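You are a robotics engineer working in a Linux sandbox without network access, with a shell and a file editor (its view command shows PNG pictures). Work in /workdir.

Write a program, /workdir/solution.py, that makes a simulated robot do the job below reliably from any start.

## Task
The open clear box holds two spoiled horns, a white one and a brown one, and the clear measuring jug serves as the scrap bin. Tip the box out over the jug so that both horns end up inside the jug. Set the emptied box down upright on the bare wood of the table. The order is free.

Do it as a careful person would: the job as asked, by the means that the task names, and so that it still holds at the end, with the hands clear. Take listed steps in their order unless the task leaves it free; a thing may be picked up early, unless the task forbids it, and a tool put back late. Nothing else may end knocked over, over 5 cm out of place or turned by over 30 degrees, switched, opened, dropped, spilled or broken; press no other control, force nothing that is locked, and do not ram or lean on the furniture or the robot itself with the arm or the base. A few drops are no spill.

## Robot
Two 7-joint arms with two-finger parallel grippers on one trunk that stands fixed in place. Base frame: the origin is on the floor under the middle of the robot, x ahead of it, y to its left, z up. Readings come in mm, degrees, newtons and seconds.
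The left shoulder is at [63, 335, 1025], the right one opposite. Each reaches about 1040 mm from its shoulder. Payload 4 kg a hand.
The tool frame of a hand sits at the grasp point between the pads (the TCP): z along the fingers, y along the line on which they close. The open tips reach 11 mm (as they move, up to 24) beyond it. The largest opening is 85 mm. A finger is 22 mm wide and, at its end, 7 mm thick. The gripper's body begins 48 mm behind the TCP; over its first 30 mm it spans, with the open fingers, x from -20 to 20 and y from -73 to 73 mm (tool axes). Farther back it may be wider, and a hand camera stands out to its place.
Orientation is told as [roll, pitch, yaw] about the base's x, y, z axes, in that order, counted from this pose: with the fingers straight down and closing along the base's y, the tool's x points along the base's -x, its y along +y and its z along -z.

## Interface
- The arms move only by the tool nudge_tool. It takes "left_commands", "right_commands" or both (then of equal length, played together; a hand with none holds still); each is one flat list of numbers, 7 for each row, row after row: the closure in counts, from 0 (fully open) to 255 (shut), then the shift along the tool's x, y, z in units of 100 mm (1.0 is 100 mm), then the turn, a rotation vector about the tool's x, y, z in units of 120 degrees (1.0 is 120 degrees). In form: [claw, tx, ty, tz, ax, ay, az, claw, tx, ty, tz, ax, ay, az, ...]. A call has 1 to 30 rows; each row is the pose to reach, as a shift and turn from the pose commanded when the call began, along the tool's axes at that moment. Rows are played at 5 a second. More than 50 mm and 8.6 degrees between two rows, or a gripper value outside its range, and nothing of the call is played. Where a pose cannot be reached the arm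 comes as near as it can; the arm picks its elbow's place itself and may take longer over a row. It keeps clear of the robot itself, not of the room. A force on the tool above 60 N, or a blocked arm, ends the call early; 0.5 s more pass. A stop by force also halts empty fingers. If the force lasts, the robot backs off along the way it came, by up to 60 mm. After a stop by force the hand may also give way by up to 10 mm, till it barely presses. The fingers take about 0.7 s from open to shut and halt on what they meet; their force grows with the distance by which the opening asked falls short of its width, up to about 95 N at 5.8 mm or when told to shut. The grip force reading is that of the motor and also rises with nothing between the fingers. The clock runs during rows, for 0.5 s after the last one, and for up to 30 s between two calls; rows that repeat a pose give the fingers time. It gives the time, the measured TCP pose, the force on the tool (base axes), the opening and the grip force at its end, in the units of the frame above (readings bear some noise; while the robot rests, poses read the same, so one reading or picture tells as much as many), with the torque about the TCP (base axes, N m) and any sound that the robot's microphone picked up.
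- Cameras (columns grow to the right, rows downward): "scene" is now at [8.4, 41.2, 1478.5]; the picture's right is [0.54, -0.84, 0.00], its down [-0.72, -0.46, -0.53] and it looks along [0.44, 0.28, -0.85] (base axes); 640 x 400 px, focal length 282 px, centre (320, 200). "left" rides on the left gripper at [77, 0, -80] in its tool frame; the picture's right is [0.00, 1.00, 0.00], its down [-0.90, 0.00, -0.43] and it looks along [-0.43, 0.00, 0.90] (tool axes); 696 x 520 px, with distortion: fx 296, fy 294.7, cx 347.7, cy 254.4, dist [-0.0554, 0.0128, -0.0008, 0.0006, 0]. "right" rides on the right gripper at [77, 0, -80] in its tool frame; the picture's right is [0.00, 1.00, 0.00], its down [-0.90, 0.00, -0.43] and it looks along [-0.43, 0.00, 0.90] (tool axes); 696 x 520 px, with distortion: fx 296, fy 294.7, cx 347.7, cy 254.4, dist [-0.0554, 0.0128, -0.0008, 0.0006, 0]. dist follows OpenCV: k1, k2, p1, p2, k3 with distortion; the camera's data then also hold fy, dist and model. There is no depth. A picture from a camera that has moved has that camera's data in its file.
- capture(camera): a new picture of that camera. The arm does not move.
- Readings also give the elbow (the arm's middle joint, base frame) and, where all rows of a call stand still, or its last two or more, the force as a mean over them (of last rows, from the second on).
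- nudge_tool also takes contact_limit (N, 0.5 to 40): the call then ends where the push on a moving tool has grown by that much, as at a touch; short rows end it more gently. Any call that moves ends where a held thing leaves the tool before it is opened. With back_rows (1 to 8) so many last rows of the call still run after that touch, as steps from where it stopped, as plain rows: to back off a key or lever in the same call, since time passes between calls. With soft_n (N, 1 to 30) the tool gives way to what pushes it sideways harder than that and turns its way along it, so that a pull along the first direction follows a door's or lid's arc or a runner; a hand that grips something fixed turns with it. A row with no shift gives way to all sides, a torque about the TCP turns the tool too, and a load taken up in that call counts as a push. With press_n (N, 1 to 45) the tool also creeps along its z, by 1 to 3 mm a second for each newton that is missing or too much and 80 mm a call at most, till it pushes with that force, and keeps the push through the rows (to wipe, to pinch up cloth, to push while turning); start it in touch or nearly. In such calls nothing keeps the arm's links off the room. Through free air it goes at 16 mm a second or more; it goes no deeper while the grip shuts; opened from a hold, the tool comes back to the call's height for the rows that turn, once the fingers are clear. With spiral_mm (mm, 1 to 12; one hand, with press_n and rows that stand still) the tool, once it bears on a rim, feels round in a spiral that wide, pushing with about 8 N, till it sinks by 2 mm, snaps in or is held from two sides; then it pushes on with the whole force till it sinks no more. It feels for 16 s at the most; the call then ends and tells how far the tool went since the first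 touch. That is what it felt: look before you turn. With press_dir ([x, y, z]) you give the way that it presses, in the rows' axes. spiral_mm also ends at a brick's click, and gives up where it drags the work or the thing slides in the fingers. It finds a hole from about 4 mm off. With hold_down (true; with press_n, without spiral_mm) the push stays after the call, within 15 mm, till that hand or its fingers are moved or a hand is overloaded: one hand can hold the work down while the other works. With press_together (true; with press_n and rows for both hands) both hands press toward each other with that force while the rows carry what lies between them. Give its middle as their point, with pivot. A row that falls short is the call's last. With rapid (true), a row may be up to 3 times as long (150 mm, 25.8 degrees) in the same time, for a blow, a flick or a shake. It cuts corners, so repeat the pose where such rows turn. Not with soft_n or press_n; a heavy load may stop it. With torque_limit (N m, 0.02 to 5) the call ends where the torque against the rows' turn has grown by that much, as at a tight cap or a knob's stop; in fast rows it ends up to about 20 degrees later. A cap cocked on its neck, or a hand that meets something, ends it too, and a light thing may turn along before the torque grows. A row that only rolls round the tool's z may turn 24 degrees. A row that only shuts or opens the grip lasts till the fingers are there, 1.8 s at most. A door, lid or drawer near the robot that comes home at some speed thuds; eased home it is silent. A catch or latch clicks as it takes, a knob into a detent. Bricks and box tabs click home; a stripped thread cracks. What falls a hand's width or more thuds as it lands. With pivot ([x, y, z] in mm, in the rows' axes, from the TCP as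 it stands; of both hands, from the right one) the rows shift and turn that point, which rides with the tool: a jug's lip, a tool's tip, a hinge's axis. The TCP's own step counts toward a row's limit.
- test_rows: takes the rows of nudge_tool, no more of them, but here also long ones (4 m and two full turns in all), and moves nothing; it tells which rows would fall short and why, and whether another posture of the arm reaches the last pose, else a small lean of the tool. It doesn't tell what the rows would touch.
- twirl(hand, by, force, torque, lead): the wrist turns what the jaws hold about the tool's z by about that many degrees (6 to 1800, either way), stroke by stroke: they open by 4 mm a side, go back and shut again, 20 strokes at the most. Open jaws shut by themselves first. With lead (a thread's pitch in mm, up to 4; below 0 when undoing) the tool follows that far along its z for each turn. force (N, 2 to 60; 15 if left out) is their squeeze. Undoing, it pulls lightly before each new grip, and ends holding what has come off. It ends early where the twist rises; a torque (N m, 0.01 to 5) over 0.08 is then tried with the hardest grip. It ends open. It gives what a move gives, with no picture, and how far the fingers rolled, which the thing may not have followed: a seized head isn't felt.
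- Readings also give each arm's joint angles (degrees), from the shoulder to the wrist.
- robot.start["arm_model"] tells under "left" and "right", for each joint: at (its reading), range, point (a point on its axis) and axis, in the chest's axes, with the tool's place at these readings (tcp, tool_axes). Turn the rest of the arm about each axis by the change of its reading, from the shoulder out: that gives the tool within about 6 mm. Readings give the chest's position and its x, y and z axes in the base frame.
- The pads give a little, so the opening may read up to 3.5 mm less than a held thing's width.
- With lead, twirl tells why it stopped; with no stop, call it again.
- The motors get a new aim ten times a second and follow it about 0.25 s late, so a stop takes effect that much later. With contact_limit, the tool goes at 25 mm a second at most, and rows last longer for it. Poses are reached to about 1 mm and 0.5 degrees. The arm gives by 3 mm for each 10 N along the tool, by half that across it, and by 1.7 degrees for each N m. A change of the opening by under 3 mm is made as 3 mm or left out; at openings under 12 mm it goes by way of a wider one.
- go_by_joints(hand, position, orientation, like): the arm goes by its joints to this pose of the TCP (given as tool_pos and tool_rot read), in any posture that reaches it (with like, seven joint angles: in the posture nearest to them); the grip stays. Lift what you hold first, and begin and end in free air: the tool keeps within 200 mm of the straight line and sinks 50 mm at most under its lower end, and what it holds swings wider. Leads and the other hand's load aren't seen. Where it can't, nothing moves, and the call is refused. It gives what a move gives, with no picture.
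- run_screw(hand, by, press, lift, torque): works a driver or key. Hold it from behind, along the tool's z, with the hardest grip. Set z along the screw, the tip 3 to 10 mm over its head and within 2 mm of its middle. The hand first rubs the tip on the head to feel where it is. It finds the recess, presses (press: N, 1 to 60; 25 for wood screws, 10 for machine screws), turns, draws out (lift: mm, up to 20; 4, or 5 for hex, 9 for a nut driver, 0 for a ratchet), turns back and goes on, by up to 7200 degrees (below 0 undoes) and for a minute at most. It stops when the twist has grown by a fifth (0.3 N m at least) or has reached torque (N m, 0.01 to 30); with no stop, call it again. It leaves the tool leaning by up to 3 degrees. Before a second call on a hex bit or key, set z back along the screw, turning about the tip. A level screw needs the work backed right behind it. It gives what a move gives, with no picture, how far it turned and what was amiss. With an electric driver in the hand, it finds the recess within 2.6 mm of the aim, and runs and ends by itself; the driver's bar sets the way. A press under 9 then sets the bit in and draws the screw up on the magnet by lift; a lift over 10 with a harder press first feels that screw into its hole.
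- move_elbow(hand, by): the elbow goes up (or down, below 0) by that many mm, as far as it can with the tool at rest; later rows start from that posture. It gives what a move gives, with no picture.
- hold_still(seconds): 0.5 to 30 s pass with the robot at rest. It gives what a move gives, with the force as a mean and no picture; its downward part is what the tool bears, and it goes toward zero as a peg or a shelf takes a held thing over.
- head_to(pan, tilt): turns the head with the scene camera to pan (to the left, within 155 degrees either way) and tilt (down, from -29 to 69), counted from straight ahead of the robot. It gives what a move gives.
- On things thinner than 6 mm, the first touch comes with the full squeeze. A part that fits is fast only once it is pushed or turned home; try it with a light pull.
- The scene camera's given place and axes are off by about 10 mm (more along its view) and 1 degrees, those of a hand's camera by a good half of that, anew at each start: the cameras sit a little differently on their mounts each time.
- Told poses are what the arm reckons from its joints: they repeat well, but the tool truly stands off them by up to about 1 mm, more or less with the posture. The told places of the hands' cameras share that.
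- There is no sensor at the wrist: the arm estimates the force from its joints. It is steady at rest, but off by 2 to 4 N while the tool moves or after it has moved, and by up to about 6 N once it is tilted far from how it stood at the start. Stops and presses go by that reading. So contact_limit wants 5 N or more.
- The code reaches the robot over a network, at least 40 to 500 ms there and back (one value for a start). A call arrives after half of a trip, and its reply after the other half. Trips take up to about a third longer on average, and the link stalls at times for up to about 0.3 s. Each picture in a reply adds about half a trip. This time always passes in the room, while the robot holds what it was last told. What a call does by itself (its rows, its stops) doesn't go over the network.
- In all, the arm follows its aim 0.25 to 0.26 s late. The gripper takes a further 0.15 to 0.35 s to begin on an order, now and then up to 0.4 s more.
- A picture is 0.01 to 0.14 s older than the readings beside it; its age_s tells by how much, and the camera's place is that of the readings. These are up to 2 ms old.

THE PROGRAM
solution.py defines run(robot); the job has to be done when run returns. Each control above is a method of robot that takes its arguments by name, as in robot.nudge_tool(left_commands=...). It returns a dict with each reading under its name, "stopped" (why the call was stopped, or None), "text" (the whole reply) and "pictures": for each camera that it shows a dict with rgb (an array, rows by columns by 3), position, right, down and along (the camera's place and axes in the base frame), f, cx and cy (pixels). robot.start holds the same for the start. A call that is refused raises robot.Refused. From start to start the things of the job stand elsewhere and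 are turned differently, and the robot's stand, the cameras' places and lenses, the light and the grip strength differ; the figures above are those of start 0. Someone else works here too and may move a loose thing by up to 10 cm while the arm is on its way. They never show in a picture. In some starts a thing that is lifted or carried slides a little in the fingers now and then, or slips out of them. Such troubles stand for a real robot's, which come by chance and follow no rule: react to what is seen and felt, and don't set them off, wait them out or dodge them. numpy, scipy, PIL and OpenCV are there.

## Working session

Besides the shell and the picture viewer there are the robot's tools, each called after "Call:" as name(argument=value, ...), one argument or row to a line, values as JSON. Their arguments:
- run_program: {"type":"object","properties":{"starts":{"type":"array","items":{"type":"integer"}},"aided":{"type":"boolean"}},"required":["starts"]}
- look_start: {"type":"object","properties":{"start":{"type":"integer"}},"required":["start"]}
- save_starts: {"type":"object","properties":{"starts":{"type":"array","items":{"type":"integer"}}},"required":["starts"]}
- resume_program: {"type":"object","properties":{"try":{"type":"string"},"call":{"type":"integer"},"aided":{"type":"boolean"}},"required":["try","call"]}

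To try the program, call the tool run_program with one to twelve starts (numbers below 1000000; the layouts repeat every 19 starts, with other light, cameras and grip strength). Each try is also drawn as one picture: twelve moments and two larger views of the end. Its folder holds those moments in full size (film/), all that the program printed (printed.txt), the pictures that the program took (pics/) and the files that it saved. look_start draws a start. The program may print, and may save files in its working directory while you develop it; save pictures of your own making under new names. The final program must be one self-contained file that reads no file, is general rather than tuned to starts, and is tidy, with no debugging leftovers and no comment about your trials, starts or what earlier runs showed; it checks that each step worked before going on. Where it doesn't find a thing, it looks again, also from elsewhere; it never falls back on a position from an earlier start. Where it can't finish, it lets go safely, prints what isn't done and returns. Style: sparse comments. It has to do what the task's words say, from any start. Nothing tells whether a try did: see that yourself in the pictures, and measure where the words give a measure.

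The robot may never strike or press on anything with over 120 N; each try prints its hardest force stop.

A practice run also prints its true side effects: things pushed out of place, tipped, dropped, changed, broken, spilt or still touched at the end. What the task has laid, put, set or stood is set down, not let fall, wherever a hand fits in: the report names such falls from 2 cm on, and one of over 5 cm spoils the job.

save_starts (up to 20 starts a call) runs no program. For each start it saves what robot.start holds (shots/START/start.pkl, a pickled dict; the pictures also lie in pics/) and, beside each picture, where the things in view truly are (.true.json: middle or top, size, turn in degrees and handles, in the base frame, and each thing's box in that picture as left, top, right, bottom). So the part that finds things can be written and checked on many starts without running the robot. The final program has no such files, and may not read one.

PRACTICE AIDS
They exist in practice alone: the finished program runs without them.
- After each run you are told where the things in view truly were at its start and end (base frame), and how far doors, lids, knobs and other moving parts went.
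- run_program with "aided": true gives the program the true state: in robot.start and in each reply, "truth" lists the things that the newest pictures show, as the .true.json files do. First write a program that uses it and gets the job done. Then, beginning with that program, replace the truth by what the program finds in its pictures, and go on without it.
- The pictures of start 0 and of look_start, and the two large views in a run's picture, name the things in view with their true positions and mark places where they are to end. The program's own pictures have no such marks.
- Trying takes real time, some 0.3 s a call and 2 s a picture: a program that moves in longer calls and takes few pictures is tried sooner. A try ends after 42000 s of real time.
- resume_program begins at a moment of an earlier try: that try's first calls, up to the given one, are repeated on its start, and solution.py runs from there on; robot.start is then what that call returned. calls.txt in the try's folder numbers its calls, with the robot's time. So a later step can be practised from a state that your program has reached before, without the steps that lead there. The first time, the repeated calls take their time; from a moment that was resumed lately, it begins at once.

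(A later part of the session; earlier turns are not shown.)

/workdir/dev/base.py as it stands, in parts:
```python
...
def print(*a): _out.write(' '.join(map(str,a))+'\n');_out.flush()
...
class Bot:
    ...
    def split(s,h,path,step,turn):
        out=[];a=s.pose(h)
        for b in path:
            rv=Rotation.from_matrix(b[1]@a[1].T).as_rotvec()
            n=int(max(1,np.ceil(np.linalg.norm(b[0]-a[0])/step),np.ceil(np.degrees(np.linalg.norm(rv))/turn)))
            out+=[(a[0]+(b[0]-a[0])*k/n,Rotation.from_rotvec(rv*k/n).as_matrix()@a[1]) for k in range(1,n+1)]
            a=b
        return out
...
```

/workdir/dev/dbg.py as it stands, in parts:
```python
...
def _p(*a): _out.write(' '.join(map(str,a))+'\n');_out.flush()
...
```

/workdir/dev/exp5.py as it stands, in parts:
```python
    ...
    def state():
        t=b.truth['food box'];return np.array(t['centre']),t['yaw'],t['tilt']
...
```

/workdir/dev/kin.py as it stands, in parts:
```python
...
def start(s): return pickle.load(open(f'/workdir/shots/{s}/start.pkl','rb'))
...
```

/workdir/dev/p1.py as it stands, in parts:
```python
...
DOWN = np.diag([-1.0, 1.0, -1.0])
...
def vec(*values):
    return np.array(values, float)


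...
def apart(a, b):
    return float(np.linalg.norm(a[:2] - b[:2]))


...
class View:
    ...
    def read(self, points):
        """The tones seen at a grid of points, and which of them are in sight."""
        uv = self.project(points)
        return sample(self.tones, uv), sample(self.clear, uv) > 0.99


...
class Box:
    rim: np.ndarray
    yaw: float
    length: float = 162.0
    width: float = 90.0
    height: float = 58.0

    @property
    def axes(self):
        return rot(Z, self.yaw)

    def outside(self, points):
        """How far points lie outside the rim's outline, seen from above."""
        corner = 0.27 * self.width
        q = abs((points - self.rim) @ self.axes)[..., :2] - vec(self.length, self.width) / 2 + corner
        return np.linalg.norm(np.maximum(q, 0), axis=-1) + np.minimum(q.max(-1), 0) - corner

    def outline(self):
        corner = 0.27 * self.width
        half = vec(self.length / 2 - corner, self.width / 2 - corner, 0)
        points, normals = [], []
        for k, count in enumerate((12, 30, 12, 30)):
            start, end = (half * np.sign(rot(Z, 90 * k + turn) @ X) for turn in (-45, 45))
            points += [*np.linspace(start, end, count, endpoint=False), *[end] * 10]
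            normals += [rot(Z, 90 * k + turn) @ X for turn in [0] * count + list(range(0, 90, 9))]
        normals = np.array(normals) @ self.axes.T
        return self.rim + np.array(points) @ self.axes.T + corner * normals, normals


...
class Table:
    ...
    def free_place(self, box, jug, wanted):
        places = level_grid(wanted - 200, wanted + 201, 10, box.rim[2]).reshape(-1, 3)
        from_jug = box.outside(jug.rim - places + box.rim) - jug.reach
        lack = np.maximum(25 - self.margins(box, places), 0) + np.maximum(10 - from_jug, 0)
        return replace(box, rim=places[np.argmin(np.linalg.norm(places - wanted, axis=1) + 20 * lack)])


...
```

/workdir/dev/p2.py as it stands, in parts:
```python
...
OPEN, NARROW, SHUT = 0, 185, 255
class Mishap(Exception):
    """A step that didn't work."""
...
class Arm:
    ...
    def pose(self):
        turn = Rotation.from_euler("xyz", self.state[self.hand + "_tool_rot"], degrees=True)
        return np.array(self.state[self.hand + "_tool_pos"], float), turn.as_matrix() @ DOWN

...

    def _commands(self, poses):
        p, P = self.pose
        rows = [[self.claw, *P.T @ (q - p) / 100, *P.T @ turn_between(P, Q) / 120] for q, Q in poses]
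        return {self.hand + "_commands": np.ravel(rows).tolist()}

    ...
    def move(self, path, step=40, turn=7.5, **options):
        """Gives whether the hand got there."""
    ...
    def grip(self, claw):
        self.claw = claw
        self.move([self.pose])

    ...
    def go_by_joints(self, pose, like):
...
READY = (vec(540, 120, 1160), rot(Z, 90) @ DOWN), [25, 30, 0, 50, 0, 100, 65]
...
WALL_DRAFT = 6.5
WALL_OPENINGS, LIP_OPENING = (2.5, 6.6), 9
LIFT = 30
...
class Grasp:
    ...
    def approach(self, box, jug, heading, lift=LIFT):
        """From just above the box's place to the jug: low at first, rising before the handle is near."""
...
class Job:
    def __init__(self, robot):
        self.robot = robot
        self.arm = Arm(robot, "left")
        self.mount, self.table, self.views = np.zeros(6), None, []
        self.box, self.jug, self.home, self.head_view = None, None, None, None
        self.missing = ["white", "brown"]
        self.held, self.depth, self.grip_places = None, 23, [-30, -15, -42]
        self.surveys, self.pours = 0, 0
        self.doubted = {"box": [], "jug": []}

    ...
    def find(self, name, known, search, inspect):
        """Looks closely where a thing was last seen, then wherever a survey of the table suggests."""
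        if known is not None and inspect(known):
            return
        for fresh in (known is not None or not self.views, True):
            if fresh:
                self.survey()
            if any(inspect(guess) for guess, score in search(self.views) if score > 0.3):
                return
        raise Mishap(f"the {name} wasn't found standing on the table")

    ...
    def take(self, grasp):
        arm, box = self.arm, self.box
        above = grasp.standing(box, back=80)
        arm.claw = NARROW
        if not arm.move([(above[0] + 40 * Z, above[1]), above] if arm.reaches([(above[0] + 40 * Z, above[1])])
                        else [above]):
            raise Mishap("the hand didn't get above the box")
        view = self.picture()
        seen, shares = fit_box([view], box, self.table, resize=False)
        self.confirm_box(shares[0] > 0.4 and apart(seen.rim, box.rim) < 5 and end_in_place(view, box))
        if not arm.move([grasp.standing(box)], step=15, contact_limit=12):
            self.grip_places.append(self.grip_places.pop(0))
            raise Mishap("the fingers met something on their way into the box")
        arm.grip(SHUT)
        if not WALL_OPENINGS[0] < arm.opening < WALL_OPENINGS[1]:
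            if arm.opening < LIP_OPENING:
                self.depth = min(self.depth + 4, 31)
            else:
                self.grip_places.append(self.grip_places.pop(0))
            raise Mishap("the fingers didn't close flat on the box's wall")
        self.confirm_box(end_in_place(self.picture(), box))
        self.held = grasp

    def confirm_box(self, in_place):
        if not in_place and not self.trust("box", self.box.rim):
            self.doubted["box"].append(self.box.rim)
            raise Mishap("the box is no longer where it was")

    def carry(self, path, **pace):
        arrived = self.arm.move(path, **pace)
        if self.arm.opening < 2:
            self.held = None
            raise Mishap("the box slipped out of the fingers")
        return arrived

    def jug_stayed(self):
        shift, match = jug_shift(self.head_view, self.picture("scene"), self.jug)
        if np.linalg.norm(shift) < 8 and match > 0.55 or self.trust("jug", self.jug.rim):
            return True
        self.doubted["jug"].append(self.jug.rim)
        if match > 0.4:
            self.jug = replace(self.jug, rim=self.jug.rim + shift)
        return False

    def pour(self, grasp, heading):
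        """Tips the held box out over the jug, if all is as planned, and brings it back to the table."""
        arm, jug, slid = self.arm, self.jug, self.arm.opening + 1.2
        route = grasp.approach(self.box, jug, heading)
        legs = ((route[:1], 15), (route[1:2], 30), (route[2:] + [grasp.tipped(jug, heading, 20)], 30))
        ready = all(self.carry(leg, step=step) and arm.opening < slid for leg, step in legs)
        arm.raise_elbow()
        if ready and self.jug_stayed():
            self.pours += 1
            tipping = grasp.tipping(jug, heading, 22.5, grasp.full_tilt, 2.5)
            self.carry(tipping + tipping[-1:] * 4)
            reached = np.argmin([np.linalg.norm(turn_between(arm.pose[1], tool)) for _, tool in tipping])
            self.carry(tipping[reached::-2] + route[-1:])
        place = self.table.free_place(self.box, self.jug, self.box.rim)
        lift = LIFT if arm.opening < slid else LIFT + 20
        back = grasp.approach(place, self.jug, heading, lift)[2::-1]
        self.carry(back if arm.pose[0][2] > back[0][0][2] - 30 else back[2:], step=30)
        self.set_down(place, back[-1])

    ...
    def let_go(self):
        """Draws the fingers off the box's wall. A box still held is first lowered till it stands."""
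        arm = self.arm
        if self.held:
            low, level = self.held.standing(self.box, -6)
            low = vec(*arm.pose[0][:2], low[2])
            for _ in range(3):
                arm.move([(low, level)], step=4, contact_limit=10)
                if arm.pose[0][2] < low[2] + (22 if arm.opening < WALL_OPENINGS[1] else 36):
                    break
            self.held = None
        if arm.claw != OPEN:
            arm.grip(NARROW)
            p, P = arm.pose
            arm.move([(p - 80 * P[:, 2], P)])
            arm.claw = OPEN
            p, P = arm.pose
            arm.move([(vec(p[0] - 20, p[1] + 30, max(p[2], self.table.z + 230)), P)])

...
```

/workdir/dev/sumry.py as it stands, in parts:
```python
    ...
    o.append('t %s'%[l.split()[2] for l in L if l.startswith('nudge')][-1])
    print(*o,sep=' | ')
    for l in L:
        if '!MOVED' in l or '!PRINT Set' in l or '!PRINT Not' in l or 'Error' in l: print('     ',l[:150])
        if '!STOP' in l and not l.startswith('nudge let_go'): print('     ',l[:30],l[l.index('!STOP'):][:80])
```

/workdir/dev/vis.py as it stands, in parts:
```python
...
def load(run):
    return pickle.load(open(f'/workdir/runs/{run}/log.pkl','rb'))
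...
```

```bash
cd /workdir && grep -v "^  pic" runs/015_start332/out.txt | sed -n '/jug pushed/,/horns_in_jug/p' | sed -E 's/ q \[[^]]*\]//; s/ F \[[^]]*\]//' | cut -c1-135 | head -34; ls runs/014_start321
```

```text
!PRINT Setup: jug pushed
  test reaches<plan_pour left hand would fall short: row 1, 2 (row 1: joint 1 at its end (1 is at the shoulder); short by 91.0 mm and 1
  test reaches<plan_pour left hand would fall short: row 1, 2 (row 1: joint 1 at its end (1 is at the shoulder); short by 66.0 mm and 8
  test reaches<plan_pour left hand would fall short: row 1, 2 (row 1: joint 1 at its end (1 is at the shoulder); short by 21.0 mm and 2
  test reaches<plan_pour left hand would fall short: row 1, 2 (row 1: joint 1 at its end (1 is at the shoulder); short by 81.0 mm and 1
  test reaches<plan_pour left hand would fall short: row 1, 2 (row 1: joint 1 at its end (1 is at the shoulder); short by 54.0 mm and 7
  test reaches<plan_pour left hand would fall short: row 2 (row 2: joint 1 at its end (1 is at the shoulder); short by 95.0 mm and 0.0 
  test reaches<plan_pour left hand would fall short: row 1, 2 (row 1: joint 1 at its end (1 is at the shoulder); short by 99.0 mm and 1
  test reaches<plan_pour left hand would fall short: row 1, 2 (row 1: joint 1 at its end (1 is at the shoulder); short by 75.0 mm and 9
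  test reaches<plan_pour left hand would fall short: row 1, 2 (row 1: joint 1 at its end (1 is at the shoulder); short by 32.0 mm and 3
  test reaches<shift_box left hand would fall short: row 1, 2, 3, 4 (row 1: joint 1 at its end (1 is at the shoulder); short by 66.0 mm
  test reaches<shift_box left hand would fall short: row 2 (row 2: joint 1 at its end (1 is at the shoulder); short by 95.0 mm and 0.0 
nudge take<shift_box 192.2 [485.1, 67.6, 878.4] [-6.8, 11.7, 95.2] w 23.2 el 1364  
# fit_box (array([535.8,  56.7, 824.1]), array([ 96.7, 162.9,  90.3,  55.8]), array([100.]))
# end_in_place True
nudge take<shift_box 196.9 [495.5, 51.3, 800.6] [-6.8, 12.1, 95.3] w 23.2 el 1306  
nudge grip<take 198.3 [495.5, 51.4, 801.1] [-6.9, 12.1, 95.3] w 5.3 el 1306  
# end_in_place True
nudge shift_box<<module> 200.9 [476.1, 112.2, 831.1] [-6.3, 11.8, 95.4] w 5.3 el 1331  
nudge set_down<set_down 201.9 [476.3, 111.8, 830.7] [-6.8, 12.1, 95.3] w 5.3 el 1333  
nudge let_go<set_down 204.7 [476.4, 111.2, 800.9] [-7.1, 12.1, 95.2] w 5.3 el 1322  !STOP stopped in row 9 (left hand): the force on th
nudge grip<let_go 206.2 [476.6, 111.2, 800.9] [-6.5, 11.7, 95.3] w 22.8 el 1319  
nudge let_go<set_down 207.6 [465.4, 127.0, 878.8] [-6.7, 11.7, 95.3] w 22.8 el 1352  
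nudge let_go<set_down 209.2 [445.5, 157.8, 998.7] [-6.7, 12.0, 95.3] w 85.1 el 1390  
nudge inspect_jug<<module> 212.8 [441.2, 181.7, 1042.4] [-8.4, 13.8, 177.9] w 85.1 el 1435  
nudge inspect_jug<<module> 215.4 [439.4, 278.0, 1064.0] [0.0, 13.8, 179.8] w 85.1 el 1445  
nudge inspect_jug<<module> 217.5 [439.7, 322.2, 1062.2] [10.2, 14.0, -177.4] w 85.1 el 1445  
move_ raise_elbow<inspect_jug 218.6 [439.7, 322.1, 1062.3] [10.2, 14.0, -177.4] w 85.1 el 1445  
# jug_candidates [([502.0, 135.0], 0.31), ([592.0, 438.0], 0.22), ([557.0, 330.0], 0.21)]
go_by go_by_joints<survey 226.2 [539.9, 120.1, 1159.3] [-0.1, 0.0, 89.8] w 85.1 el 1383  
nudge survey<<module> 230.8 [558.2, 380.1, 1130.6] [33.5, 16.9, -168.9] w 85.1 el 1423  
nudge survey<<module> 234.2 [550.7, 79.3, 1150.1] [0.1, 25.1, -179.7] w 85.1 el 1427  
nudge survey<<module> 237.6 [557.2, -127.7, 1123.7] [-4.6, 18.8, 178.4] w 85.1 el 1256  
nudge survey<<module> 240.1 [560.7, -9.9, 1120.5] [-33.7, 17.0, 169.0] w 85.1 el 1288  
calls.txt
film.png
log.pkl
out.txt
printed.txt
solution.py
```

```bash
cd /workdir && grep -v "^  pic" runs/015_start332/out.txt | grep -B9 "jug pushed" | grep -oE "^[a-z_]+ [a-z_]+|q \[[^]]*\]" | paste - - ; python3 - <<'EOF'
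import glob,re,numpy as np,pickle
for d in sorted(glob.glob('runs/013*')+glob.glob('runs/014*')):
    L=[l for l in open(d+'/out.txt') if ' q [' in l and l.startswith(('nudge','move_'))]
    Q=np.array([eval(re.findall(r'q (\[.*?\])',l)[0]) for l in L]);i=Q[:,1].argmin();k=[n for n,l in enumerate(L) if 'grip<take' in l][0]
    print(d[-3:],Q.min(0)[:3],Q.max(0)[:3],L[i].split()[1][:11],Q[i][:3],'grip',Q[k][:3])
s=pickle.load(open(sorted(glob.glob('shots/*/start.pkl'))[0],'rb'));m=s['arm_model']['left']
print([j['range'] for j in (m['joints'] if 'joints' in m else m)] if not isinstance(m,dict) or 'joints' in m else m.get('range'))
EOF
```

```text
nudge inspect_box	q [166, -38, 120, 79, 26, 74, 39]
move_ raise_elbow	q [172, -33, 134, 78, 16, 71, 47]
nudge plan_pour	q [165, -36, 136, 119, 41, 41, 34]
nudge plan_pour	q [149, -43, 134, 112, 43, 44, 50]
nudge plan_pour	q [139, -22, 116, 95, 20, 76, 64]
nudge plan_pour	q [168, -36, 124, 78, 24, 74, 40]
move_ raise_elbow	q [174, -32, 138, 78, 14, 71, 48]
304 [-44  -6 -38] [57 75 25] survey<<mod [52 -6 -7] grip [47 65  0]
305 [-52  -6 -46] [52 84 26] survey<<mod [52 -6 -7] grip [49 70 -6]
306 [-47  -6 -38] [52 79 26] survey<<mod [52 -6 -7] grip [50 70 -1]
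307 [-44  -6 -29] [52 70 25] survey<<mod [52 -6 -7] grip [46 68 -1]
308 [-40  -6 -20] [53 68 26] survey<<mod [52 -6 -7] grip [51 59  5]
309 [-51  -6 -41] [51 80 25] survey<<mod [51 -6 -8] grip [45 61 -2]
310 [-40  -6 -22] [58 68 25] survey<<mod [52 -6 -7] grip [57 66  2]
311 [-45  -6 -24] [52 70 25] survey<<mod [52 -6 -7] grip [46 66  4]
312 [-47  -6 -66] [54 96 24] survey<<mod [54 -6 -5] grip [53 73 -7]
313 [-56  -6 -30] [52 68 26] survey<<mod [52 -6 -7] grip [52 61  9]
314 [-65  -6 -32] [51 75 27] survey<<mod [51 -6 -8] grip [49 62  5]
315 [-50  -6 -69] [87 99 36] survey<<mod [53 -6 -6] grip [ 39  76 -32]
316 [-56  -6 -28] [53 69 26] survey<<mod [52 -6 -7] grip [52 68  5]
317 [-50  -6 -23] [52 69 24] survey<<mod [51 -6 -8] grip [50 60  9]
318 [-48  -6 -29] [51 72 25] survey<<mod [51 -6 -8] grip [45 70  3]
319 [-44  -6 -73] [ 59 103  26] survey<<mod [52 -6 -6] grip [50 70 -6]
320 [-46  -6 -32] [52 76 26] survey<<mod [52 -6 -7] grip [49 67 -4]
321 [-46  -6 -53] [53 86 26] survey<<mod [52 -6 -7] grip [51 66 -4]
[[-175.0, 175.0], [-126.0, 126.0], [-175.0, 175.0], [2.0, 145.0], [-175.0, 175.0], [-117.0, 117.0], [-175.0, 175.0]]
```

```bash
cd /workdir && grep -E "^(nudge|move_|go_by)" runs/015_start332/out.txt | grep -E "inspect|grip<take|raise" | sed -E 's/^[a-z_]+ ([a-z_]{1,9}).* q \[([^,]*), ([^,]*), ([^,]*),.*/\1:\2,\3,\4/' | sed 's/inspect_//; s/raise_elb/up/' | head -36 | tr '\n' ' '
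```

```text
j:36,8,4 j:22,0,12 j:12,0,21 up:12,0,21 b:36,24,-2 b:28,37,-2 up:28,37,-2 j:55,8,27 j:42,0,33 j:33,0,42 up:33,0,42 b:53,18,23 b:41,32,24 b:52,24,22 b:40,38,22 up:40,37,22 grip:59,63,30 j:82,13,62 j:75,-2,66 j:78,-8,81 up:78,-8,81 b:175,-43,102 b:162,-52,98 up:174,-35,139 grip:175,-56,125 j:156,-15,114 j:120,2,116 j:112,1,126 up:112,1,126 b:160,-24,114 b:166,-38,120 up:172,-33,134 up:174,-32,138 grip:176,-49,132 j:159,-14,119 j:124,1,119 
```

```bash
cd /workdir && python3 - <<'EOF'
def rep(a,b,n=1):
    global s
    assert s.count(a)==n,(a,s.count(a))
    s=s.replace(a,b)
s=open('dev/p2.py').read()
rep('''    def _commands(self, poses):''','''    @property
    def twisted(self):
        """The upper arm winds itself up when it stands nearly upright."""
        return abs(self.state[self.hand + "_joint angles"][2]) > 30

    def _commands(self, poses):''')
rep('''        if known is not None and inspect(known):
''','''        if self.arm.twisted:
            self.arm.go_by_joints(*READY)
        if known is not None and inspect(known):
''')
rep("vec(p[0] - 20, p[1] + 30, max(p[2], self.table.z + 230))","vec(p[0] - 40, p[1] + 45, max(p[2], self.table.z + 260))")
rep("        if match > 0.4:\n","        if match > 0.3:\n")
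rep('''        place = self.table.free_place(self.box, self.jug, self.box.rim)
        lift = LIFT if arm.opening < slid else LIFT + 20
        back = grasp.approach(place, self.jug, heading, lift)[2::-1]
''','''        jug = min(jug, self.jug, key=lambda either: apart(either.rim, self.box.rim))
        place = self.table.free_place(self.box, jug, self.box.rim)
        back = grasp.approach(place, jug, heading, LIFT if arm.opening < slid else LIFT + 20)[2::-1]
''')
open('dev/p2.py','w').write(s)
s=open('dev/sumry.py').read()
rep("if '!MOVED' in l or '!PRINT Set'","if '!MOVED measuring' in l or '!PRINT Set'")
rep("    print(*o,sep=' | ')","    o.append('mv %d sv %d'%(sum('!MOVED' in l for l in L),sum('go_by_joints<survey' in l for l in L)))\n    print(*o,sep=' | ')")
rep("o.append('w '+'/'.join(re.findall(r' w ([\\d.]+)',l)[0] for l in L if re.match(r'nudge (grip<take|pour|let_go)',l) and float(re.findall(r' w ([\\d.]+)',l)[0])<12))",
 "W=[(l[6],float(re.findall(r' w ([\\d.]+)',l)[0])) for l in L if re.match(r'nudge (grip<take|pour|let_go)',l)];o.append('w '+''.join(' %.1f'%w if k=='g' else 'X' if w<2 else 'L' if w>6.5 else '.' for k,w in W if w<12))")
open('dev/sumry.py','w').write(s)
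EOF
cat dev/p1.py dev/p2.py dev/dbg.py > solution.py; python3 dev/sumry.py 014_start32; df -h /workdir | tail -1
```

```text
320 | dz 1.5 | w  5.3LLLLLL 5.3....... | el 1129 | sh 0 , 0:0.90,0 , 0:0.89 | h 0/0 0/0 944/984 | t 175.0 | mv 1 sv 1
321 | dz 2.2 | w  5.1....... | el 1059 | sh 0 , 0:0.96 | h 0/0 288/540 | t 100.2 | mv 0 sv 1
/dev/vda        252G  2.9G   79G   4% /
```

Call:
run_program(
  starts=[322,323,325,326,327,328,329,330,331,334,335,351],
  aided=true,
)

```text
start 322: the program ran to its end; ended at 99 s after 67 calls; force stops 0; side effects: none; picture: runs/016_start322/film.png
truly, at the start (base frame, mm): left horn middle [601.0, 27.0, 786.0], turned -85.0 degrees; measuring jug middle [528.0, 425.0, 824.0], turned 46.0 degrees; painted horn middle [607.0, -42.0, 787.0], turned -85.0 degrees; food box middle [600.0, -9.0, 782.0], turned -85.0 degrees; craft table top [895.0, 16.0, 752.0], turned -85.0 degrees
truly, at the end (base frame, mm): left horn middle [503.0, 413.0, 766.0], turned -160.0 degrees; measuring jug middle [528.0, 424.0, 824.0], turned 43.0 degrees; painted horn middle [540.0, 426.0, 767.0], turned -18.0 degrees; food box middle [601.0, -10.0, 782.0], turned -85.0 degrees; craft table top [895.0, 16.0, 752.0], turned -85.0 degrees; white bowl middle [860.0, 107.0, 785.0], turned -85.0 degrees; green bowl middle [888.0, -55.0, 785.0], turned -85.0 degrees; cutting mat middle [959.0, 26.0, 753.0], turned -85.0 degrees
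Done: both horns are in the jug and the box stands upright on the bare wood.

start 323: the program ran to its end; ended at 99 s after 67 calls; force stops 0; side effects: none; picture: runs/016_start323/film.png
truly, at the start (base frame, mm): left horn middle [592.0, -17.0, 794.0], turned -88.0 degrees; measuring jug middle [519.0, 154.0, 832.0], turned 139.0 degrees; painted horn middle [594.0, -86.0, 795.0], turned -88.0 degrees; food box middle [589.0, -52.0, 790.0], turned -88.0 degrees; craft table top [885.0, -43.0, 760.0], turned -88.0 degrees
truly, at the end (base frame, mm): left horn middle [522.0, 139.0, 791.0], turned 7.0 degrees; measuring jug middle [518.0, 152.0, 832.0], turned 139.0 degrees; painted horn middle [527.0, 155.0, 775.0], turned -55.0 degrees; food box middle [588.0, -52.0, 790.0], turned -88.0 degrees; craft table top [885.0, -43.0, 760.0], turned -88.0 degrees; white bowl middle [848.0, 44.0, 793.0], turned -88.0 degrees; green bowl middle [869.0, -109.0, 793.0], turned -88.0 degrees; cutting mat middle [949.0, -36.0, 761.0], turned -88.0 degrees
Done: both horns are in the jug and the box stands upright on the bare wood.

start 325: the program ran to its end; ended at 102 s after 68 calls; force stops 0; side effects: none; picture: runs/016_start325/film.png
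truly, at the start (base frame, mm): left horn middle [590.0, -103.0, 796.0], turned -91.0 degrees; measuring jug middle [588.0, 216.0, 834.0], turned -62.0 degrees; painted horn middle [589.0, -172.0, 797.0], turned -91.0 degrees; food box middle [586.0, -139.0, 792.0], turned -91.0 degrees; craft table top [882.0, -146.0, 761.0], turned -91.0 degrees
truly, at the end (base frame, mm): left horn middle [593.0, 225.0, 796.0], turned 147.0 degrees; measuring jug middle [586.0, 218.0, 834.0], turned -65.0 degrees; painted horn middle [565.0, 214.0, 777.0], turned 178.0 degrees; food box middle [589.0, -130.0, 792.0], turned -91.0 degrees; craft table top [882.0, -146.0, 761.0], turned -91.0 degrees; white bowl middle [853.0, -54.0, 795.0], turned -91.0 degrees; green bowl middle [865.0, -212.0, 795.0], turned -91.0 degrees; cutting mat middle [946.0, -142.0, 763.0], turned -91.0 degrees
Done: both horns are in the jug and the box stands upright on the bare wood.

start 326: the program ran to its end; ended at 98 s after 67 calls; force stops 0; side effects: none; picture: runs/016_start326/film.png
truly, at the start (base frame, mm): left horn middle [601.0, -23.0, 803.0], turned -85.0 degrees; measuring jug middle [536.0, 189.0, 841.0], turned -76.0 degrees; painted horn middle [607.0, -92.0, 804.0], turned -85.0 degrees; food box middle [600.0, -58.0, 799.0], turned -85.0 degrees; craft table top [895.0, -31.0, 768.0], turned -85.0 degrees
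truly, at the end (base frame, mm): left horn middle [513.0, 189.0, 783.0], turned 107.0 degrees; measuring jug middle [536.0, 189.0, 841.0], turned -76.0 degrees; painted horn middle [554.0, 220.0, 784.0], turned 57.0 degrees; food box middle [599.0, -58.0, 799.0], turned -85.0 degrees; craft table top [895.0, -31.0, 768.0], turned -85.0 degrees; white bowl middle [852.0, 53.0, 802.0], turned -85.0 degrees; green bowl middle [882.0, -97.0, 802.0], turned -85.0 degrees; cutting mat middle [958.0, -20.0, 770.0], turned -85.0 degrees
Done: both horns are in the jug and the box stands upright on the bare wood.

start 327: the program ran to its end; ended at 94 s after 67 calls; force stops 0; side effects: none; picture: runs/016_start327/film.png
truly, at the start (base frame, mm): left horn middle [539.0, 0.0, 800.0], turned -85.0 degrees; measuring jug middle [435.0, 175.0, 837.0], turned 104.0 degrees; painted horn middle [545.0, -69.0, 801.0], turned -85.0 degrees; food box middle [538.0, -35.0, 795.0], turned -85.0 degrees; craft table top [833.0, -9.0, 765.0], turned -85.0 degrees
truly, at the end (base frame, mm): left horn middle [459.0, 183.0, 787.0], turned 0.0 degrees; measuring jug middle [433.0, 174.0, 837.0], turned 107.0 degrees; painted horn middle [434.0, 150.0, 781.0], turned 153.0 degrees; food box middle [537.0, -36.0, 795.0], turned -84.0 degrees; white bowl middle [792.0, 81.0, 798.0], turned -85.0 degrees; green bowl middle [822.0, -80.0, 798.0], turned -85.0 degrees; cutting mat middle [896.0, 1.0, 766.0], turned -85.0 degrees
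Done: both horns are in the jug and the box stands upright on the bare wood.

start 328: the program ran to its end; ended at 107 s after 67 calls; force stops 0; side effects: none; picture: runs/016_start328/film.png
truly, at the start (base frame, mm): left horn middle [573.0, 14.0, 789.0], turned -84.0 degrees; measuring jug middle [595.0, 250.0, 826.0], turned -76.0 degrees; painted horn middle [580.0, -55.0, 790.0], turned -84.0 degrees; food box middle [573.0, -22.0, 784.0], turned -84.0 degrees; craft table top [868.0, 8.0, 754.0], turned -84.0 degrees
truly, at the end (base frame, mm): left horn middle [576.0, 262.0, 769.0], turned -173.0 degrees; measuring jug middle [597.0, 248.0, 826.0], turned -74.0 degrees; painted horn middle [614.0, 260.0, 769.0], turned 1.0 degrees; food box middle [572.0, -22.0, 784.0], turned -84.0 degrees; white bowl middle [826.0, 94.0, 787.0], turned -84.0 degrees; green bowl middle [858.0, -59.0, 787.0], turned -84.0 degrees; cutting mat middle [931.0, 19.0, 755.0], turned -84.0 degrees
Done: both horns are in the jug and the box stands upright on the bare wood.

start 329: the program ran to its end; ended at 102 s after 67 calls; force stops 0; side effects: none; picture: runs/016_start329/film.png
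truly, at the start (base frame, mm): left horn middle [531.0, -101.0, 797.0], turned -96.0 degrees; measuring jug middle [508.0, 188.0, 834.0], turned 41.0 degrees; painted horn middle [524.0, -169.0, 798.0], turned -96.0 degrees; food box middle [524.0, -136.0, 792.0], turned -96.0 degrees; craft table top [819.0, -165.0, 762.0], turned -96.0 degrees
truly, at the end (base frame, mm): left horn middle [505.0, 186.0, 777.0], turned -103.0 degrees; measuring jug middle [508.0, 186.0, 834.0], turned 40.0 degrees; painted horn middle [492.0, 162.0, 777.0], turned -68.0 degrees; food box middle [525.0, -140.0, 792.0], turned -96.0 degrees; white bowl middle [796.0, -70.0, 795.0], turned -96.0 degrees; green bowl middle [796.0, -231.0, 795.0], turned -96.0 degrees; cutting mat middle [883.0, -166.0, 763.0], turned -96.0 degrees
Done: both horns are in the jug and the box stands upright on the bare wood.

start 330: the program ran to its end; ended at 106 s after 67 calls; force stops 0; side effects: none; picture: runs/016_start330/film.png
truly, at the start (base frame, mm): left horn middle [607.0, 7.0, 787.0], turned -85.0 degrees; measuring jug middle [511.0, 232.0, 825.0], turned 84.0 degrees; painted horn middle [613.0, -62.0, 788.0], turned -85.0 degrees; food box middle [607.0, -29.0, 782.0], turned -85.0 degrees; craft table top [901.0, -4.0, 752.0], turned -85.0 degrees
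truly, at the end (base frame, mm): left horn middle [504.0, 191.0, 787.0], turned 134.0 degrees; measuring jug middle [510.0, 232.0, 825.0], turned 84.0 degrees; painted horn middle [507.0, 225.0, 768.0], turned 98.0 degrees; food box middle [606.0, -28.0, 782.0], turned -85.0 degrees; white bowl middle [862.0, 84.0, 785.0], turned -85.0 degrees; green bowl middle [891.0, -72.0, 785.0], turned -85.0 degrees; cutting mat middle [965.0, 6.0, 754.0], turned -85.0 degrees
Done: both horns are in the jug and the box stands upright on the bare wood.

start 331: the program ran to its end; ended at 99 s after 68 calls; force stops 0; side effects: none; picture: runs/016_start331/film.png
truly, at the start (base frame, mm): left horn middle [563.0, -144.0, 798.0], turned -94.0 degrees; measuring jug middle [611.0, 150.0, 835.0], turned 122.0 degrees; painted horn middle [558.0, -213.0, 799.0], turned -94.0 degrees; food box middle [557.0, -179.0, 793.0], turned -94.0 degrees; craft table top [852.0, -199.0, 763.0], turned -94.0 degrees
truly, at the end (base frame, mm): left horn middle [608.0, 140.0, 779.0], turned -11.0 degrees; measuring jug middle [613.0, 151.0, 835.0], turned 122.0 degrees; painted horn middle [640.0, 137.0, 778.0], turned -28.0 degrees; food box middle [555.0, -179.0, 793.0], turned -93.0 degrees; craft table top [852.0, -199.0, 763.0], turned -94.0 degrees; white bowl middle [823.0, -108.0, 796.0], turned -94.0 degrees; green bowl middle [829.0, -263.0, 796.0], turned -94.0 degrees; cutting mat middle [916.0, -199.0, 764.0], turned -94.0 degrees
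Done: both horns are in the jug and the box stands upright on the bare wood.

start 334: the program ran to its end; ended at 103 s after 72 calls; force stops 0; side effects: none; picture: runs/016_start334/film.png
truly, at the start (base frame, mm): left horn middle [639.0, -59.0, 788.0], turned -86.0 degrees; measuring jug middle [617.0, 144.0, 825.0], turned 1.0 degrees; painted horn middle [643.0, -128.0, 789.0], turned -86.0 degrees; food box middle [637.0, -95.0, 783.0], turned -86.0 degrees; craft table top [933.0, -75.0, 753.0], turned -86.0 degrees
truly, at the end (base frame, mm): left horn middle [620.0, 146.0, 767.0], turned 113.0 degrees; measuring jug middle [618.0, 146.0, 825.0], turned 1.0 degrees; painted horn middle [594.0, 133.0, 769.0], turned 45.0 degrees; food box middle [619.0, -118.0, 783.0], turned -85.0 degrees; craft table top [933.0, -75.0, 753.0], turned -86.0 degrees; white bowl middle [895.0, 14.0, 786.0], turned -86.0 degrees; green bowl middle [921.0, -144.0, 786.0], turned -86.0 degrees
Setback: the box slipped out of the fingers.
Done: both horns are in the jug and the box stands upright on the bare wood.

start 335: the program ran to its end; ended at 107 s after 67 calls; force stops 0; side effects: none; picture: runs/016_start335/film.png
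truly, at the start (base frame, mm): left horn middle [565.0, -58.0, 800.0], turned -87.0 degrees; measuring jug middle [482.0, 284.0, 838.0], turned -63.0 degrees; painted horn middle [569.0, -127.0, 801.0], turned -87.0 degrees; food box middle [563.0, -94.0, 796.0], turned -87.0 degrees; craft table top [859.0, -77.0, 766.0], turned -87.0 degrees
truly, at the end (base frame, mm): left horn middle [451.0, 309.0, 781.0], turned 175.0 degrees; measuring jug middle [481.0, 284.0, 838.0], turned -62.0 degrees; painted horn middle [489.0, 270.0, 801.0], turned -134.0 degrees; food box middle [562.0, -93.0, 796.0], turned -87.0 degrees; white bowl middle [822.0, 13.0, 799.0], turned -87.0 degrees; green bowl middle [847.0, -146.0, 799.0], turned -87.0 degrees; cutting mat middle [922.0, -69.0, 767.0], turned -87.0 degrees
Done: both horns are in the jug and the box stands upright on the bare wood.

start 351: the program ran to its end; ended at 144 s after 99 calls; force stops 0; side effects: none; picture: runs/016_start351/film.png
truly, at the start (base frame, mm): left horn middle [560.0, -5.0, 801.0], turned -84.0 degrees; measuring jug middle [467.0, 303.0, 839.0], turned -135.0 degrees; painted horn middle [567.0, -74.0, 802.0], turned -84.0 degrees; food box middle [560.0, -41.0, 796.0], turned -84.0 degrees; craft table top [854.0, -11.0, 766.0], turned -84.0 degrees
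truly, at the end (base frame, mm): left horn middle [452.0, 319.0, 782.0], turned -170.0 degrees; measuring jug middle [467.0, 302.0, 839.0], turned -134.0 degrees; painted horn middle [492.0, 319.0, 781.0], turned -17.0 degrees; food box middle [559.0, -46.0, 796.0], turned -87.0 degrees; white bowl middle [817.0, 79.0, 799.0], turned -84.0 degrees; green bowl middle [849.0, -81.0, 799.0], turned -84.0 degrees; cutting mat middle [918.0, 1.0, 767.0], turned -84.0 degrees
Done: both horns are in the jug and the box stands upright on the bare wood.
```

```bash
cd /workdir && python3 dev/sumry.py 016; for s in 334 325; do echo == $s; grep -E "pour|let_go|grip<take|MOVED|jug_shift" runs/016_start$s/out.txt | grep -vE "^  (pic|test)" | sed -E 's/ q \[[^]]*\]//; s/<<module>//' | cut -c1-190 | head -14; done
```

```text
322 | dz 3.5 | w  5.1........ | el 1109 | sh 0 , 0:0.87 | h 1064/780 | t 99.2 | mv 0 sv 1
323 | dz 2.6 | w  5.3........ | el 1159 | sh 0 , 0:0.96 | h 1332/716 | t 98.6 | mv 0 sv 1
325 | dz 0.2 | w  4.8......LL | el 1112 | sh 0 , 0:0.86 | h 764/792 | t 102.2 | mv 0 sv 1
326 | dz 2.9 | w  5.2........ | el 1179 | sh 0 , 0:0.90 | h 1212/860 | t 97.4 | mv 0 sv 1
327 | dz 3.1 | w  5.2........ | el 1193 | sh 0 , 0:0.96 | h 1088/308 | t 94.3 | mv 0 sv 1
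328 | dz 2.3 | w  5.2........ | el 1118 | sh 0 , 0:0.91 | h 1160/392 | t 106.9 | mv 0 sv 1
329 | dz 1.0 | w  5.2.......L | el 1184 | sh 0 , 0:0.92 | h 1140/408 | t 101.5 | mv 0 sv 1
330 | dz 1.8 | w  5.1........ | el 1169 | sh 0 , 0:0.85 | h 688/524 | t 105.6 | mv 0 sv 1
331 | dz 1.2 | w  5.2........ | el 991 | sh 0 , 0:0.93 | h 1292/624 | t 98.4 | mv 0 sv 1
334 | dz 1.0 | w  5.3......X | el 1033 | sh 0 , 0:0.90 | h 1392/908 | t 102.4 | mv 2 sv 1
      nudge pour<<module> 79.6 [599. !STOP stopped in row 12 (left hand): the held thing left the tool; the commanded
      !PRINT Setback: the box slipped out of the fingers.
335 | dz 1.8 | w  5.3........ | el 1182 | sh 0 , 0:0.94 | h 1232/584 | t 106.3 | mv 0 sv 1
351 | dz 1.8 | w  5.3LLL 5.3........ | el 1181 | sh 0 , 0:0.96 | h 1156/412 | t 144.0 | mv 1 sv 1
== 334
nudge grip<take 53.7 [599.8, -128.2, 788.1] [-7.1, -7.8, 94.8] w 5.3 F [0.4, -0.5, 2.2] el 1145  
nudge pour 55.0 [600.5, -128.1, 816.2] [-5.9, -8.0, 94.6] w 5.3 F [-0.3, -0.9, -1.4] el 1141  
nudge pour 55.8 [595.4, -110.1, 817.8] [-6.6, -7.7, 94.6] w 5.3 F [-0.1, -0.9, -2.3] el 1183  
nudge pour 58.8 [563.4, 10.1, 1000.0] [-6.3, 11.5, 90.6] w 5.3 F [-0.7, -0.5, -2.5] el 1375  
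move_ raise_elbow<pour 59.7 [563.6, 10.4, 1000.2] [-6.3, 11.5, 90.6] w 5.3 F [-0.6, -0.5, -2.2] el 1375  
# jug_shift (array([0., 0., 0.]), 0.9045434594154358)
nudge pour 65.3 [563.1, 81.4, 1026.6] [-4.0, 72.6, 92.8] w 5.3 F [-0.8, 1.7, -4.3] el 1302  
nudge pour 71.3 [564.3, 172.8, 1016.8] [171.4, 60.0, -92.4] w 5.3 F [-2.6, 1.6, -4.6] el 1033 !HEARD thud 
nudge pour 76.5 [564.0, 10.6, 992.4] [-6.6, 7.1, 90.7] w 5.3 F [-1.6, 1.4, -1.6] el 1368  
nudge pour 79.6 [599.7, -113.7, 833.3] [-7.1, -7.2, 95.0] w 0.0 F [-0.3, 0.3, 0.8] el 1184  !STOP stopped in row 12 (left hand): the held thing left the tool; the commanded pose is now the
!MOVED food box [634.0, -119.0, 783.0] -88.0 -> [625.0, -119.0, 788.0] -87.0 8
nudge grip<let_go 81.0 [599.1, -113.3, 833.8] [-7.1, -7.2, 95.0] w 22.8 F [-1.0, 0.6, 2.4] el 1185  
!MOVED food box [625.0, -119.0, 788.0] -87.0 -> [619.0, -118.0, 783.0] -85.0 0
nudge let_go 82.2 [590.2, -124.1, 911.1] [-7.1, -7.3, 94.9] w 22.8 F [-0.1, 1.5, -1.3] el 1187  
== 325
nudge grip<take 54.0 [545.7, -167.0, 793.6] [-6.1, -8.1, 89.6] w 4.8 F [-0.3, 0.3, 1.5] el 1163  
nudge pour 55.5 [546.4, -168.0, 825.5] [-6.3, -7.6, 89.1] w 4.8 F [-0.4, -0.2, -2.0] el 1178  
nudge pour 57.2 [544.2, -23.3, 827.0] [-6.7, -8.1, 89.4] w 4.8 F [0.2, -0.2, -2.6] el 1290  
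nudge pour 60.0 [543.2, 97.3, 1008.1] [-6.3, 11.7, 90.8] w 4.8 F [-0.1, -0.7, -3.9] el 1404  
move_ raise_elbow<pour 61.0 [543.3, 96.9, 1008.3] [-6.3, 12.2, 90.8] w 4.8 F [-0.6, -1.2, -3.2] el 1404  
# jug_shift (array([0., 0., 0.]), 0.8590430617332458)
nudge pour 66.7 [543.1, 167.1, 1035.4] [-4.2, 72.3, 92.5] w 4.8 F [-0.3, -1.0, -2.9] el 1342  
nudge pour 72.0 [543.2, 259.7, 1023.4] [171.7, 60.4, -92.0] w 5.3 F [1.6, -0.5, -3.7] el 1112 !HEARD thud, thud 
nudge pour 77.3 [543.0, 96.1, 1002.0] [-6.4, 7.4, 90.8] w 5.3 F [-0.2, -1.9, -1.4] el 1400  
nudge pour 81.0 [545.8, -168.0, 826.0] [-6.5, -8.0, 89.2] w 7.1 F [-0.5, -0.4, 0.1] el 1176  
nudge set_down<pour 81.9 [546.0, -168.8, 825.8] [-6.5, -8.1, 89.1] w 7.1 F [0.1, 1.5, 2.6] el 1175  
nudge let_go<set_down 83.3 [546.3, -169.5, 825.7] [-6.6, -8.0, 89.6] w 7.1 F [0.3, 0.2, 0.8] el 1173  !STOP stopped in row 4 (left hand): the force on the tool changed by as much as was aske
nudge grip<let_go 84.7 [546.1, -168.2, 825.7] [-6.6, -8.0, 89.6] w 22.8 F [0.5, -0.9, 0.4] el 1175  
nudge let_go<set_down 85.8 [536.9, -179.7, 904.3] [-6.6, -7.9, 89.6] w 22.8 F [0.4, 0.0, -1.0] el 1172  
```

View /workdir/runs/016_start334/film.png

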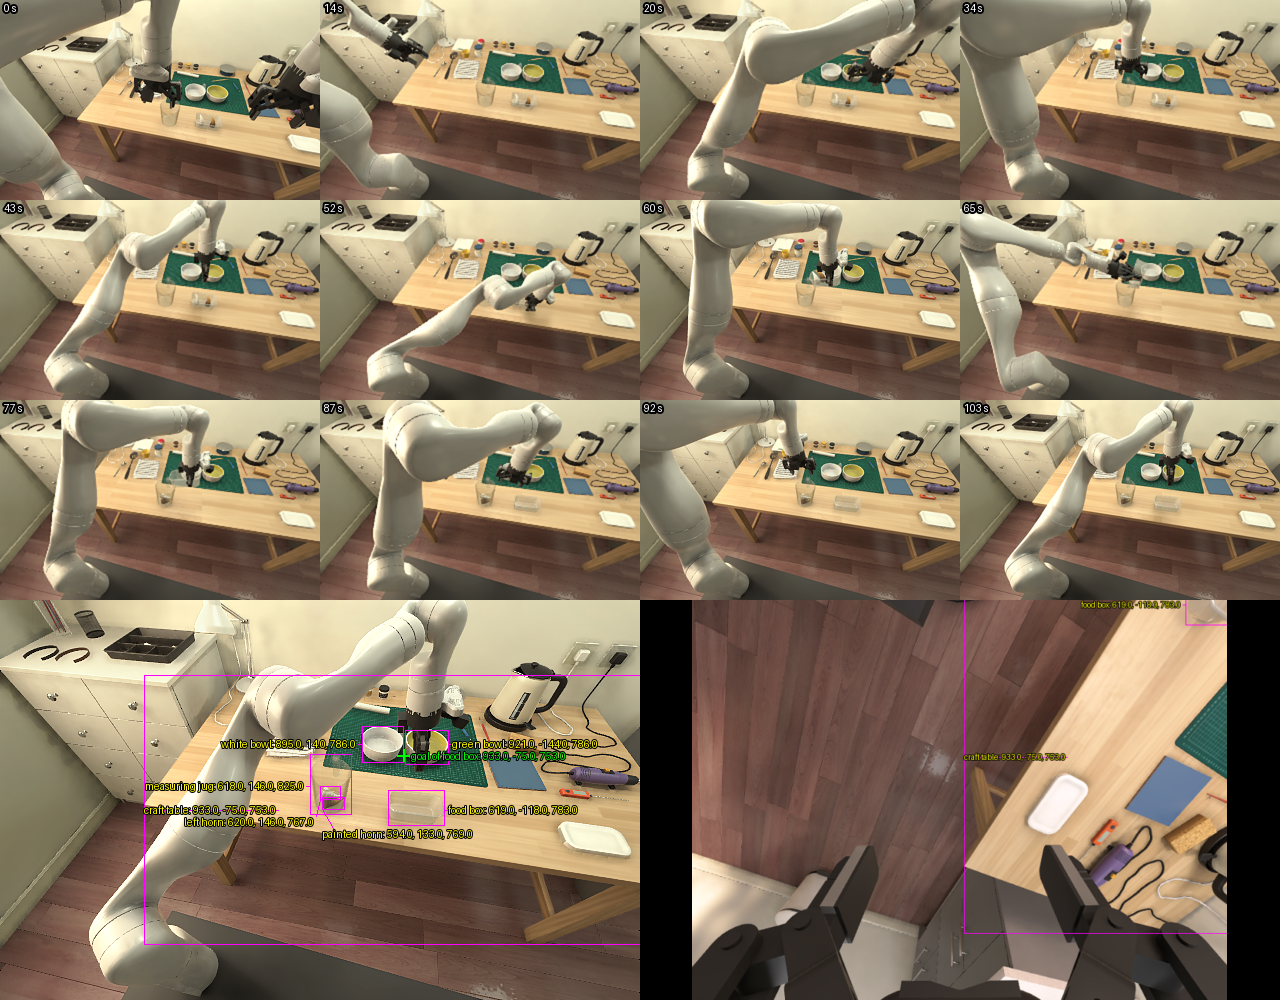

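```bash
cd /workdir && python3 - <<'EOF'
def rep(a,b,n=1):
    global s
    assert s.count(a)==n,(a,s.count(a))
    s=s.replace(a,b)
s=open('dev/p2.py').read()
rep('''            arm.grip(NARROW)
            p, P = arm.pose''','''            if arm.opening > WALL_OPENINGS[0]:
                arm.grip(NARROW)
            p, P = arm.pose''')
rep("        if self.arm.opening < 2:\n","        if self.arm.opening < WALL_OPENINGS[0]:\n")
rep("(2.5, 6.6), 9","(2, 6.6), 9")
rep("[-30, -15, -42]","[-30, -15, -40]")
rep('''            self.grip_places.append(self.grip_places.pop(0))
            raise Mishap("the fingers met''','''            self.change_grip(-4)
            raise Mishap("the fingers met''')
rep('''            if arm.opening < LIP_OPENING:
                self.depth = min(self.depth + 4, 31)
            else:
                self.grip_places.append(self.grip_places.pop(0))
''','''            self.change_grip(4 if arm.opening < LIP_OPENING else 0)
''')
rep('''    def confirm_box(self, in_place):''','''    def change_grip(self, deeper):
        self.grip_places.append(self.grip_places.pop(0))
        self.depth = np.clip(self.depth + deeper, 19, 31)

    def confirm_box(self, in_place):''')
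open('dev/p2.py','w').write(s)
EOF
cat > dev/hooks2.py <<'EOF'

_plan2=Job.plan_pour
def plan_pour(s):
    s.grip_places=[-40] if s.jug.rim[1]>200 else [-15];_p('!PRINT Setup',s.grip_places)
    if not hasattr(s,'stirred'):
        s.stirred=1;a=s.arm;here=a.pose;b=s.box;R=b.axes@DOWN;a.claw=SHUT
        for x in(35,-35):
            p=b.rim+b.axes@vec(x,-24,2);q=b.rim+b.axes@vec(x,18,12)
            a.move([(p+Z*60,R),(p,R),(q,R),(q+Z*60,R)],step=12,contact_limit=12);a.move([(a.pose[0]+Z*40,R)])
        a.claw=OPEN;a.move([here]);raise Mishap('test: horns toppled')
    return _plan2(s)
Job.plan_pour=plan_pour
EOF
cat dev/p1.py dev/p2.py dev/dbg.py dev/hooks2.py > solution.py
```

```text
(no output)
```

Call:
run_program(
  starts=[336,338,339,342],
  aided=true,
)

```text
start 336: the program ran to its end; ended at 348 s after 208 calls; force stops 0; side effects: none; picture: runs/017_start336/film.png
truly, at the start (base frame, mm): left horn middle [564.0, 17.0, 788.0], turned -85.0 degrees; measuring jug middle [477.0, 236.0, 826.0], turned -86.0 degrees; painted horn middle [569.0, -52.0, 789.0], turned -85.0 degrees; food box middle [563.0, -19.0, 784.0], turned -85.0 degrees; craft table top [858.0, 4.0, 754.0], turned -85.0 degrees
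truly, at the end (base frame, mm): left horn middle [615.0, -24.0, 788.0], turned -130.0 degrees; measuring jug middle [477.0, 236.0, 826.0], turned -86.0 degrees; painted horn middle [579.0, -55.0, 789.0], turned -110.0 degrees; food box middle [587.0, -54.0, 784.0], turned -134.0 degrees; white bowl middle [819.0, 94.0, 787.0], turned -85.0 degrees; green bowl middle [847.0, -65.0, 787.0], turned -85.0 degrees; cutting mat middle [921.0, 14.0, 755.0], turned -85.0 degrees
Setback: test: horns toppled.
Setback: the fingers didn't close flat on the box's wall.
Setback: the fingers didn't close flat on the box's wall.
Setback: the fingers didn't close flat on the box's wall.
Setback: the fingers didn't close flat on the box's wall.
Setback: the fingers didn't close flat on the box's wall.
Setback: the fingers didn't close flat on the box's wall.
Not done: the white horn isn't in the jug; the brown horn isn't in the jug.

start 338: the program ran to its end; ended at 155 s after 89 calls; force stops 0; side effects: none; picture: runs/017_start338/film.png
truly, at the start (base frame, mm): left horn middle [586.0, -123.0, 803.0], turned -96.0 degrees; measuring jug middle [535.0, 45.0, 840.0], turned -176.0 degrees; painted horn middle [578.0, -192.0, 804.0], turned -96.0 degrees; food box middle [578.0, -158.0, 798.0], turned -96.0 degrees; craft table top [872.0, -192.0, 768.0], turned -96.0 degrees
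truly, at the end (base frame, mm): left horn middle [558.0, 64.0, 783.0], turned -103.0 degrees; measuring jug middle [536.0, 47.0, 840.0], turned -174.0 degrees; painted horn middle [571.0, 29.0, 783.0], turned -95.0 degrees; food box middle [576.0, -158.0, 798.0], turned -97.0 degrees; craft table top [872.0, -192.0, 768.0], turned -96.0 degrees; white bowl middle [853.0, -98.0, 801.0], turned -96.0 degrees; green bowl middle [851.0, -256.0, 801.0], turned -96.0 degrees; cutting mat middle [936.0, -194.0, 769.0], turned -96.0 degrees
Setback: test: horns toppled.
Done: both horns are in the jug and the box stands upright on the bare wood.

start 339: the program ran to its end; ended at 310 s after 205 calls; force stops 0; side effects: none; picture: runs/017_start339/film.png
truly, at the start (base frame, mm): left horn middle [587.0, -57.0, 799.0], turned -93.0 degrees; measuring jug middle [604.0, 294.0, 837.0], turned 178.0 degrees; painted horn middle [583.0, -126.0, 800.0], turned -93.0 degrees; food box middle [581.0, -92.0, 795.0], turned -93.0 degrees; craft table top [876.0, -110.0, 764.0], turned -93.0 degrees
truly, at the end (base frame, mm): left horn middle [626.0, -106.0, 799.0], turned -74.0 degrees; measuring jug middle [604.0, 294.0, 837.0], turned 178.0 degrees; painted horn middle [610.0, -139.0, 800.0], turned -122.0 degrees; food box middle [593.0, -136.0, 795.0], turned -135.0 degrees; craft table top [876.0, -110.0, 764.0], turned -93.0 degrees; white bowl middle [847.0, -16.0, 798.0], turned -93.0 degrees; green bowl middle [854.0, -176.0, 798.0], turned -93.0 degrees; cutting mat middle [941.0, -109.0, 766.0], turned -93.0 degrees; plastic lump middle [967.0, -91.0, 772.0]
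Setback: test: horns toppled.
Setback: the fingers didn't close flat on the box's wall.
Setback: the fingers didn't close flat on the box's wall.
Setback: the fingers didn't close flat on the box's wall.
Setback: the fingers didn't close flat on the box's wall.
Setback: the fingers didn't close flat on the box's wall.
Setback: the fingers didn't close flat on the box's wall.
Not done: the white horn isn't in the jug; the brown horn isn't in the jug.

start 342: the program ran to its end; ended at 155 s after 89 calls; force stops 0; side effects: none; picture: runs/017_start342/film.png
truly, at the start (base frame, mm): left horn middle [592.0, -17.0, 794.0], turned -88.0 degrees; measuring jug middle [519.0, 154.0, 832.0], turned 139.0 degrees; painted horn middle [594.0, -86.0, 795.0], turned -88.0 degrees; food box middle [589.0, -52.0, 790.0], turned -88.0 degrees
truly, at the end (base frame, mm): left horn middle [536.0, 156.0, 774.0], turned -70.0 degrees; measuring jug middle [519.0, 153.0, 832.0], turned 139.0 degrees; painted horn middle [521.0, 143.0, 791.0], turned 41.0 degrees; food box middle [576.0, -49.0, 790.0], turned -84.0 degrees; white bowl middle [848.0, 44.0, 793.0], turned -88.0 degrees; green bowl middle [869.0, -109.0, 793.0], turned -88.0 degrees
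Setback: test: horns toppled.
Done: both horns are in the jug and the box stands upright on the bare wood.
```

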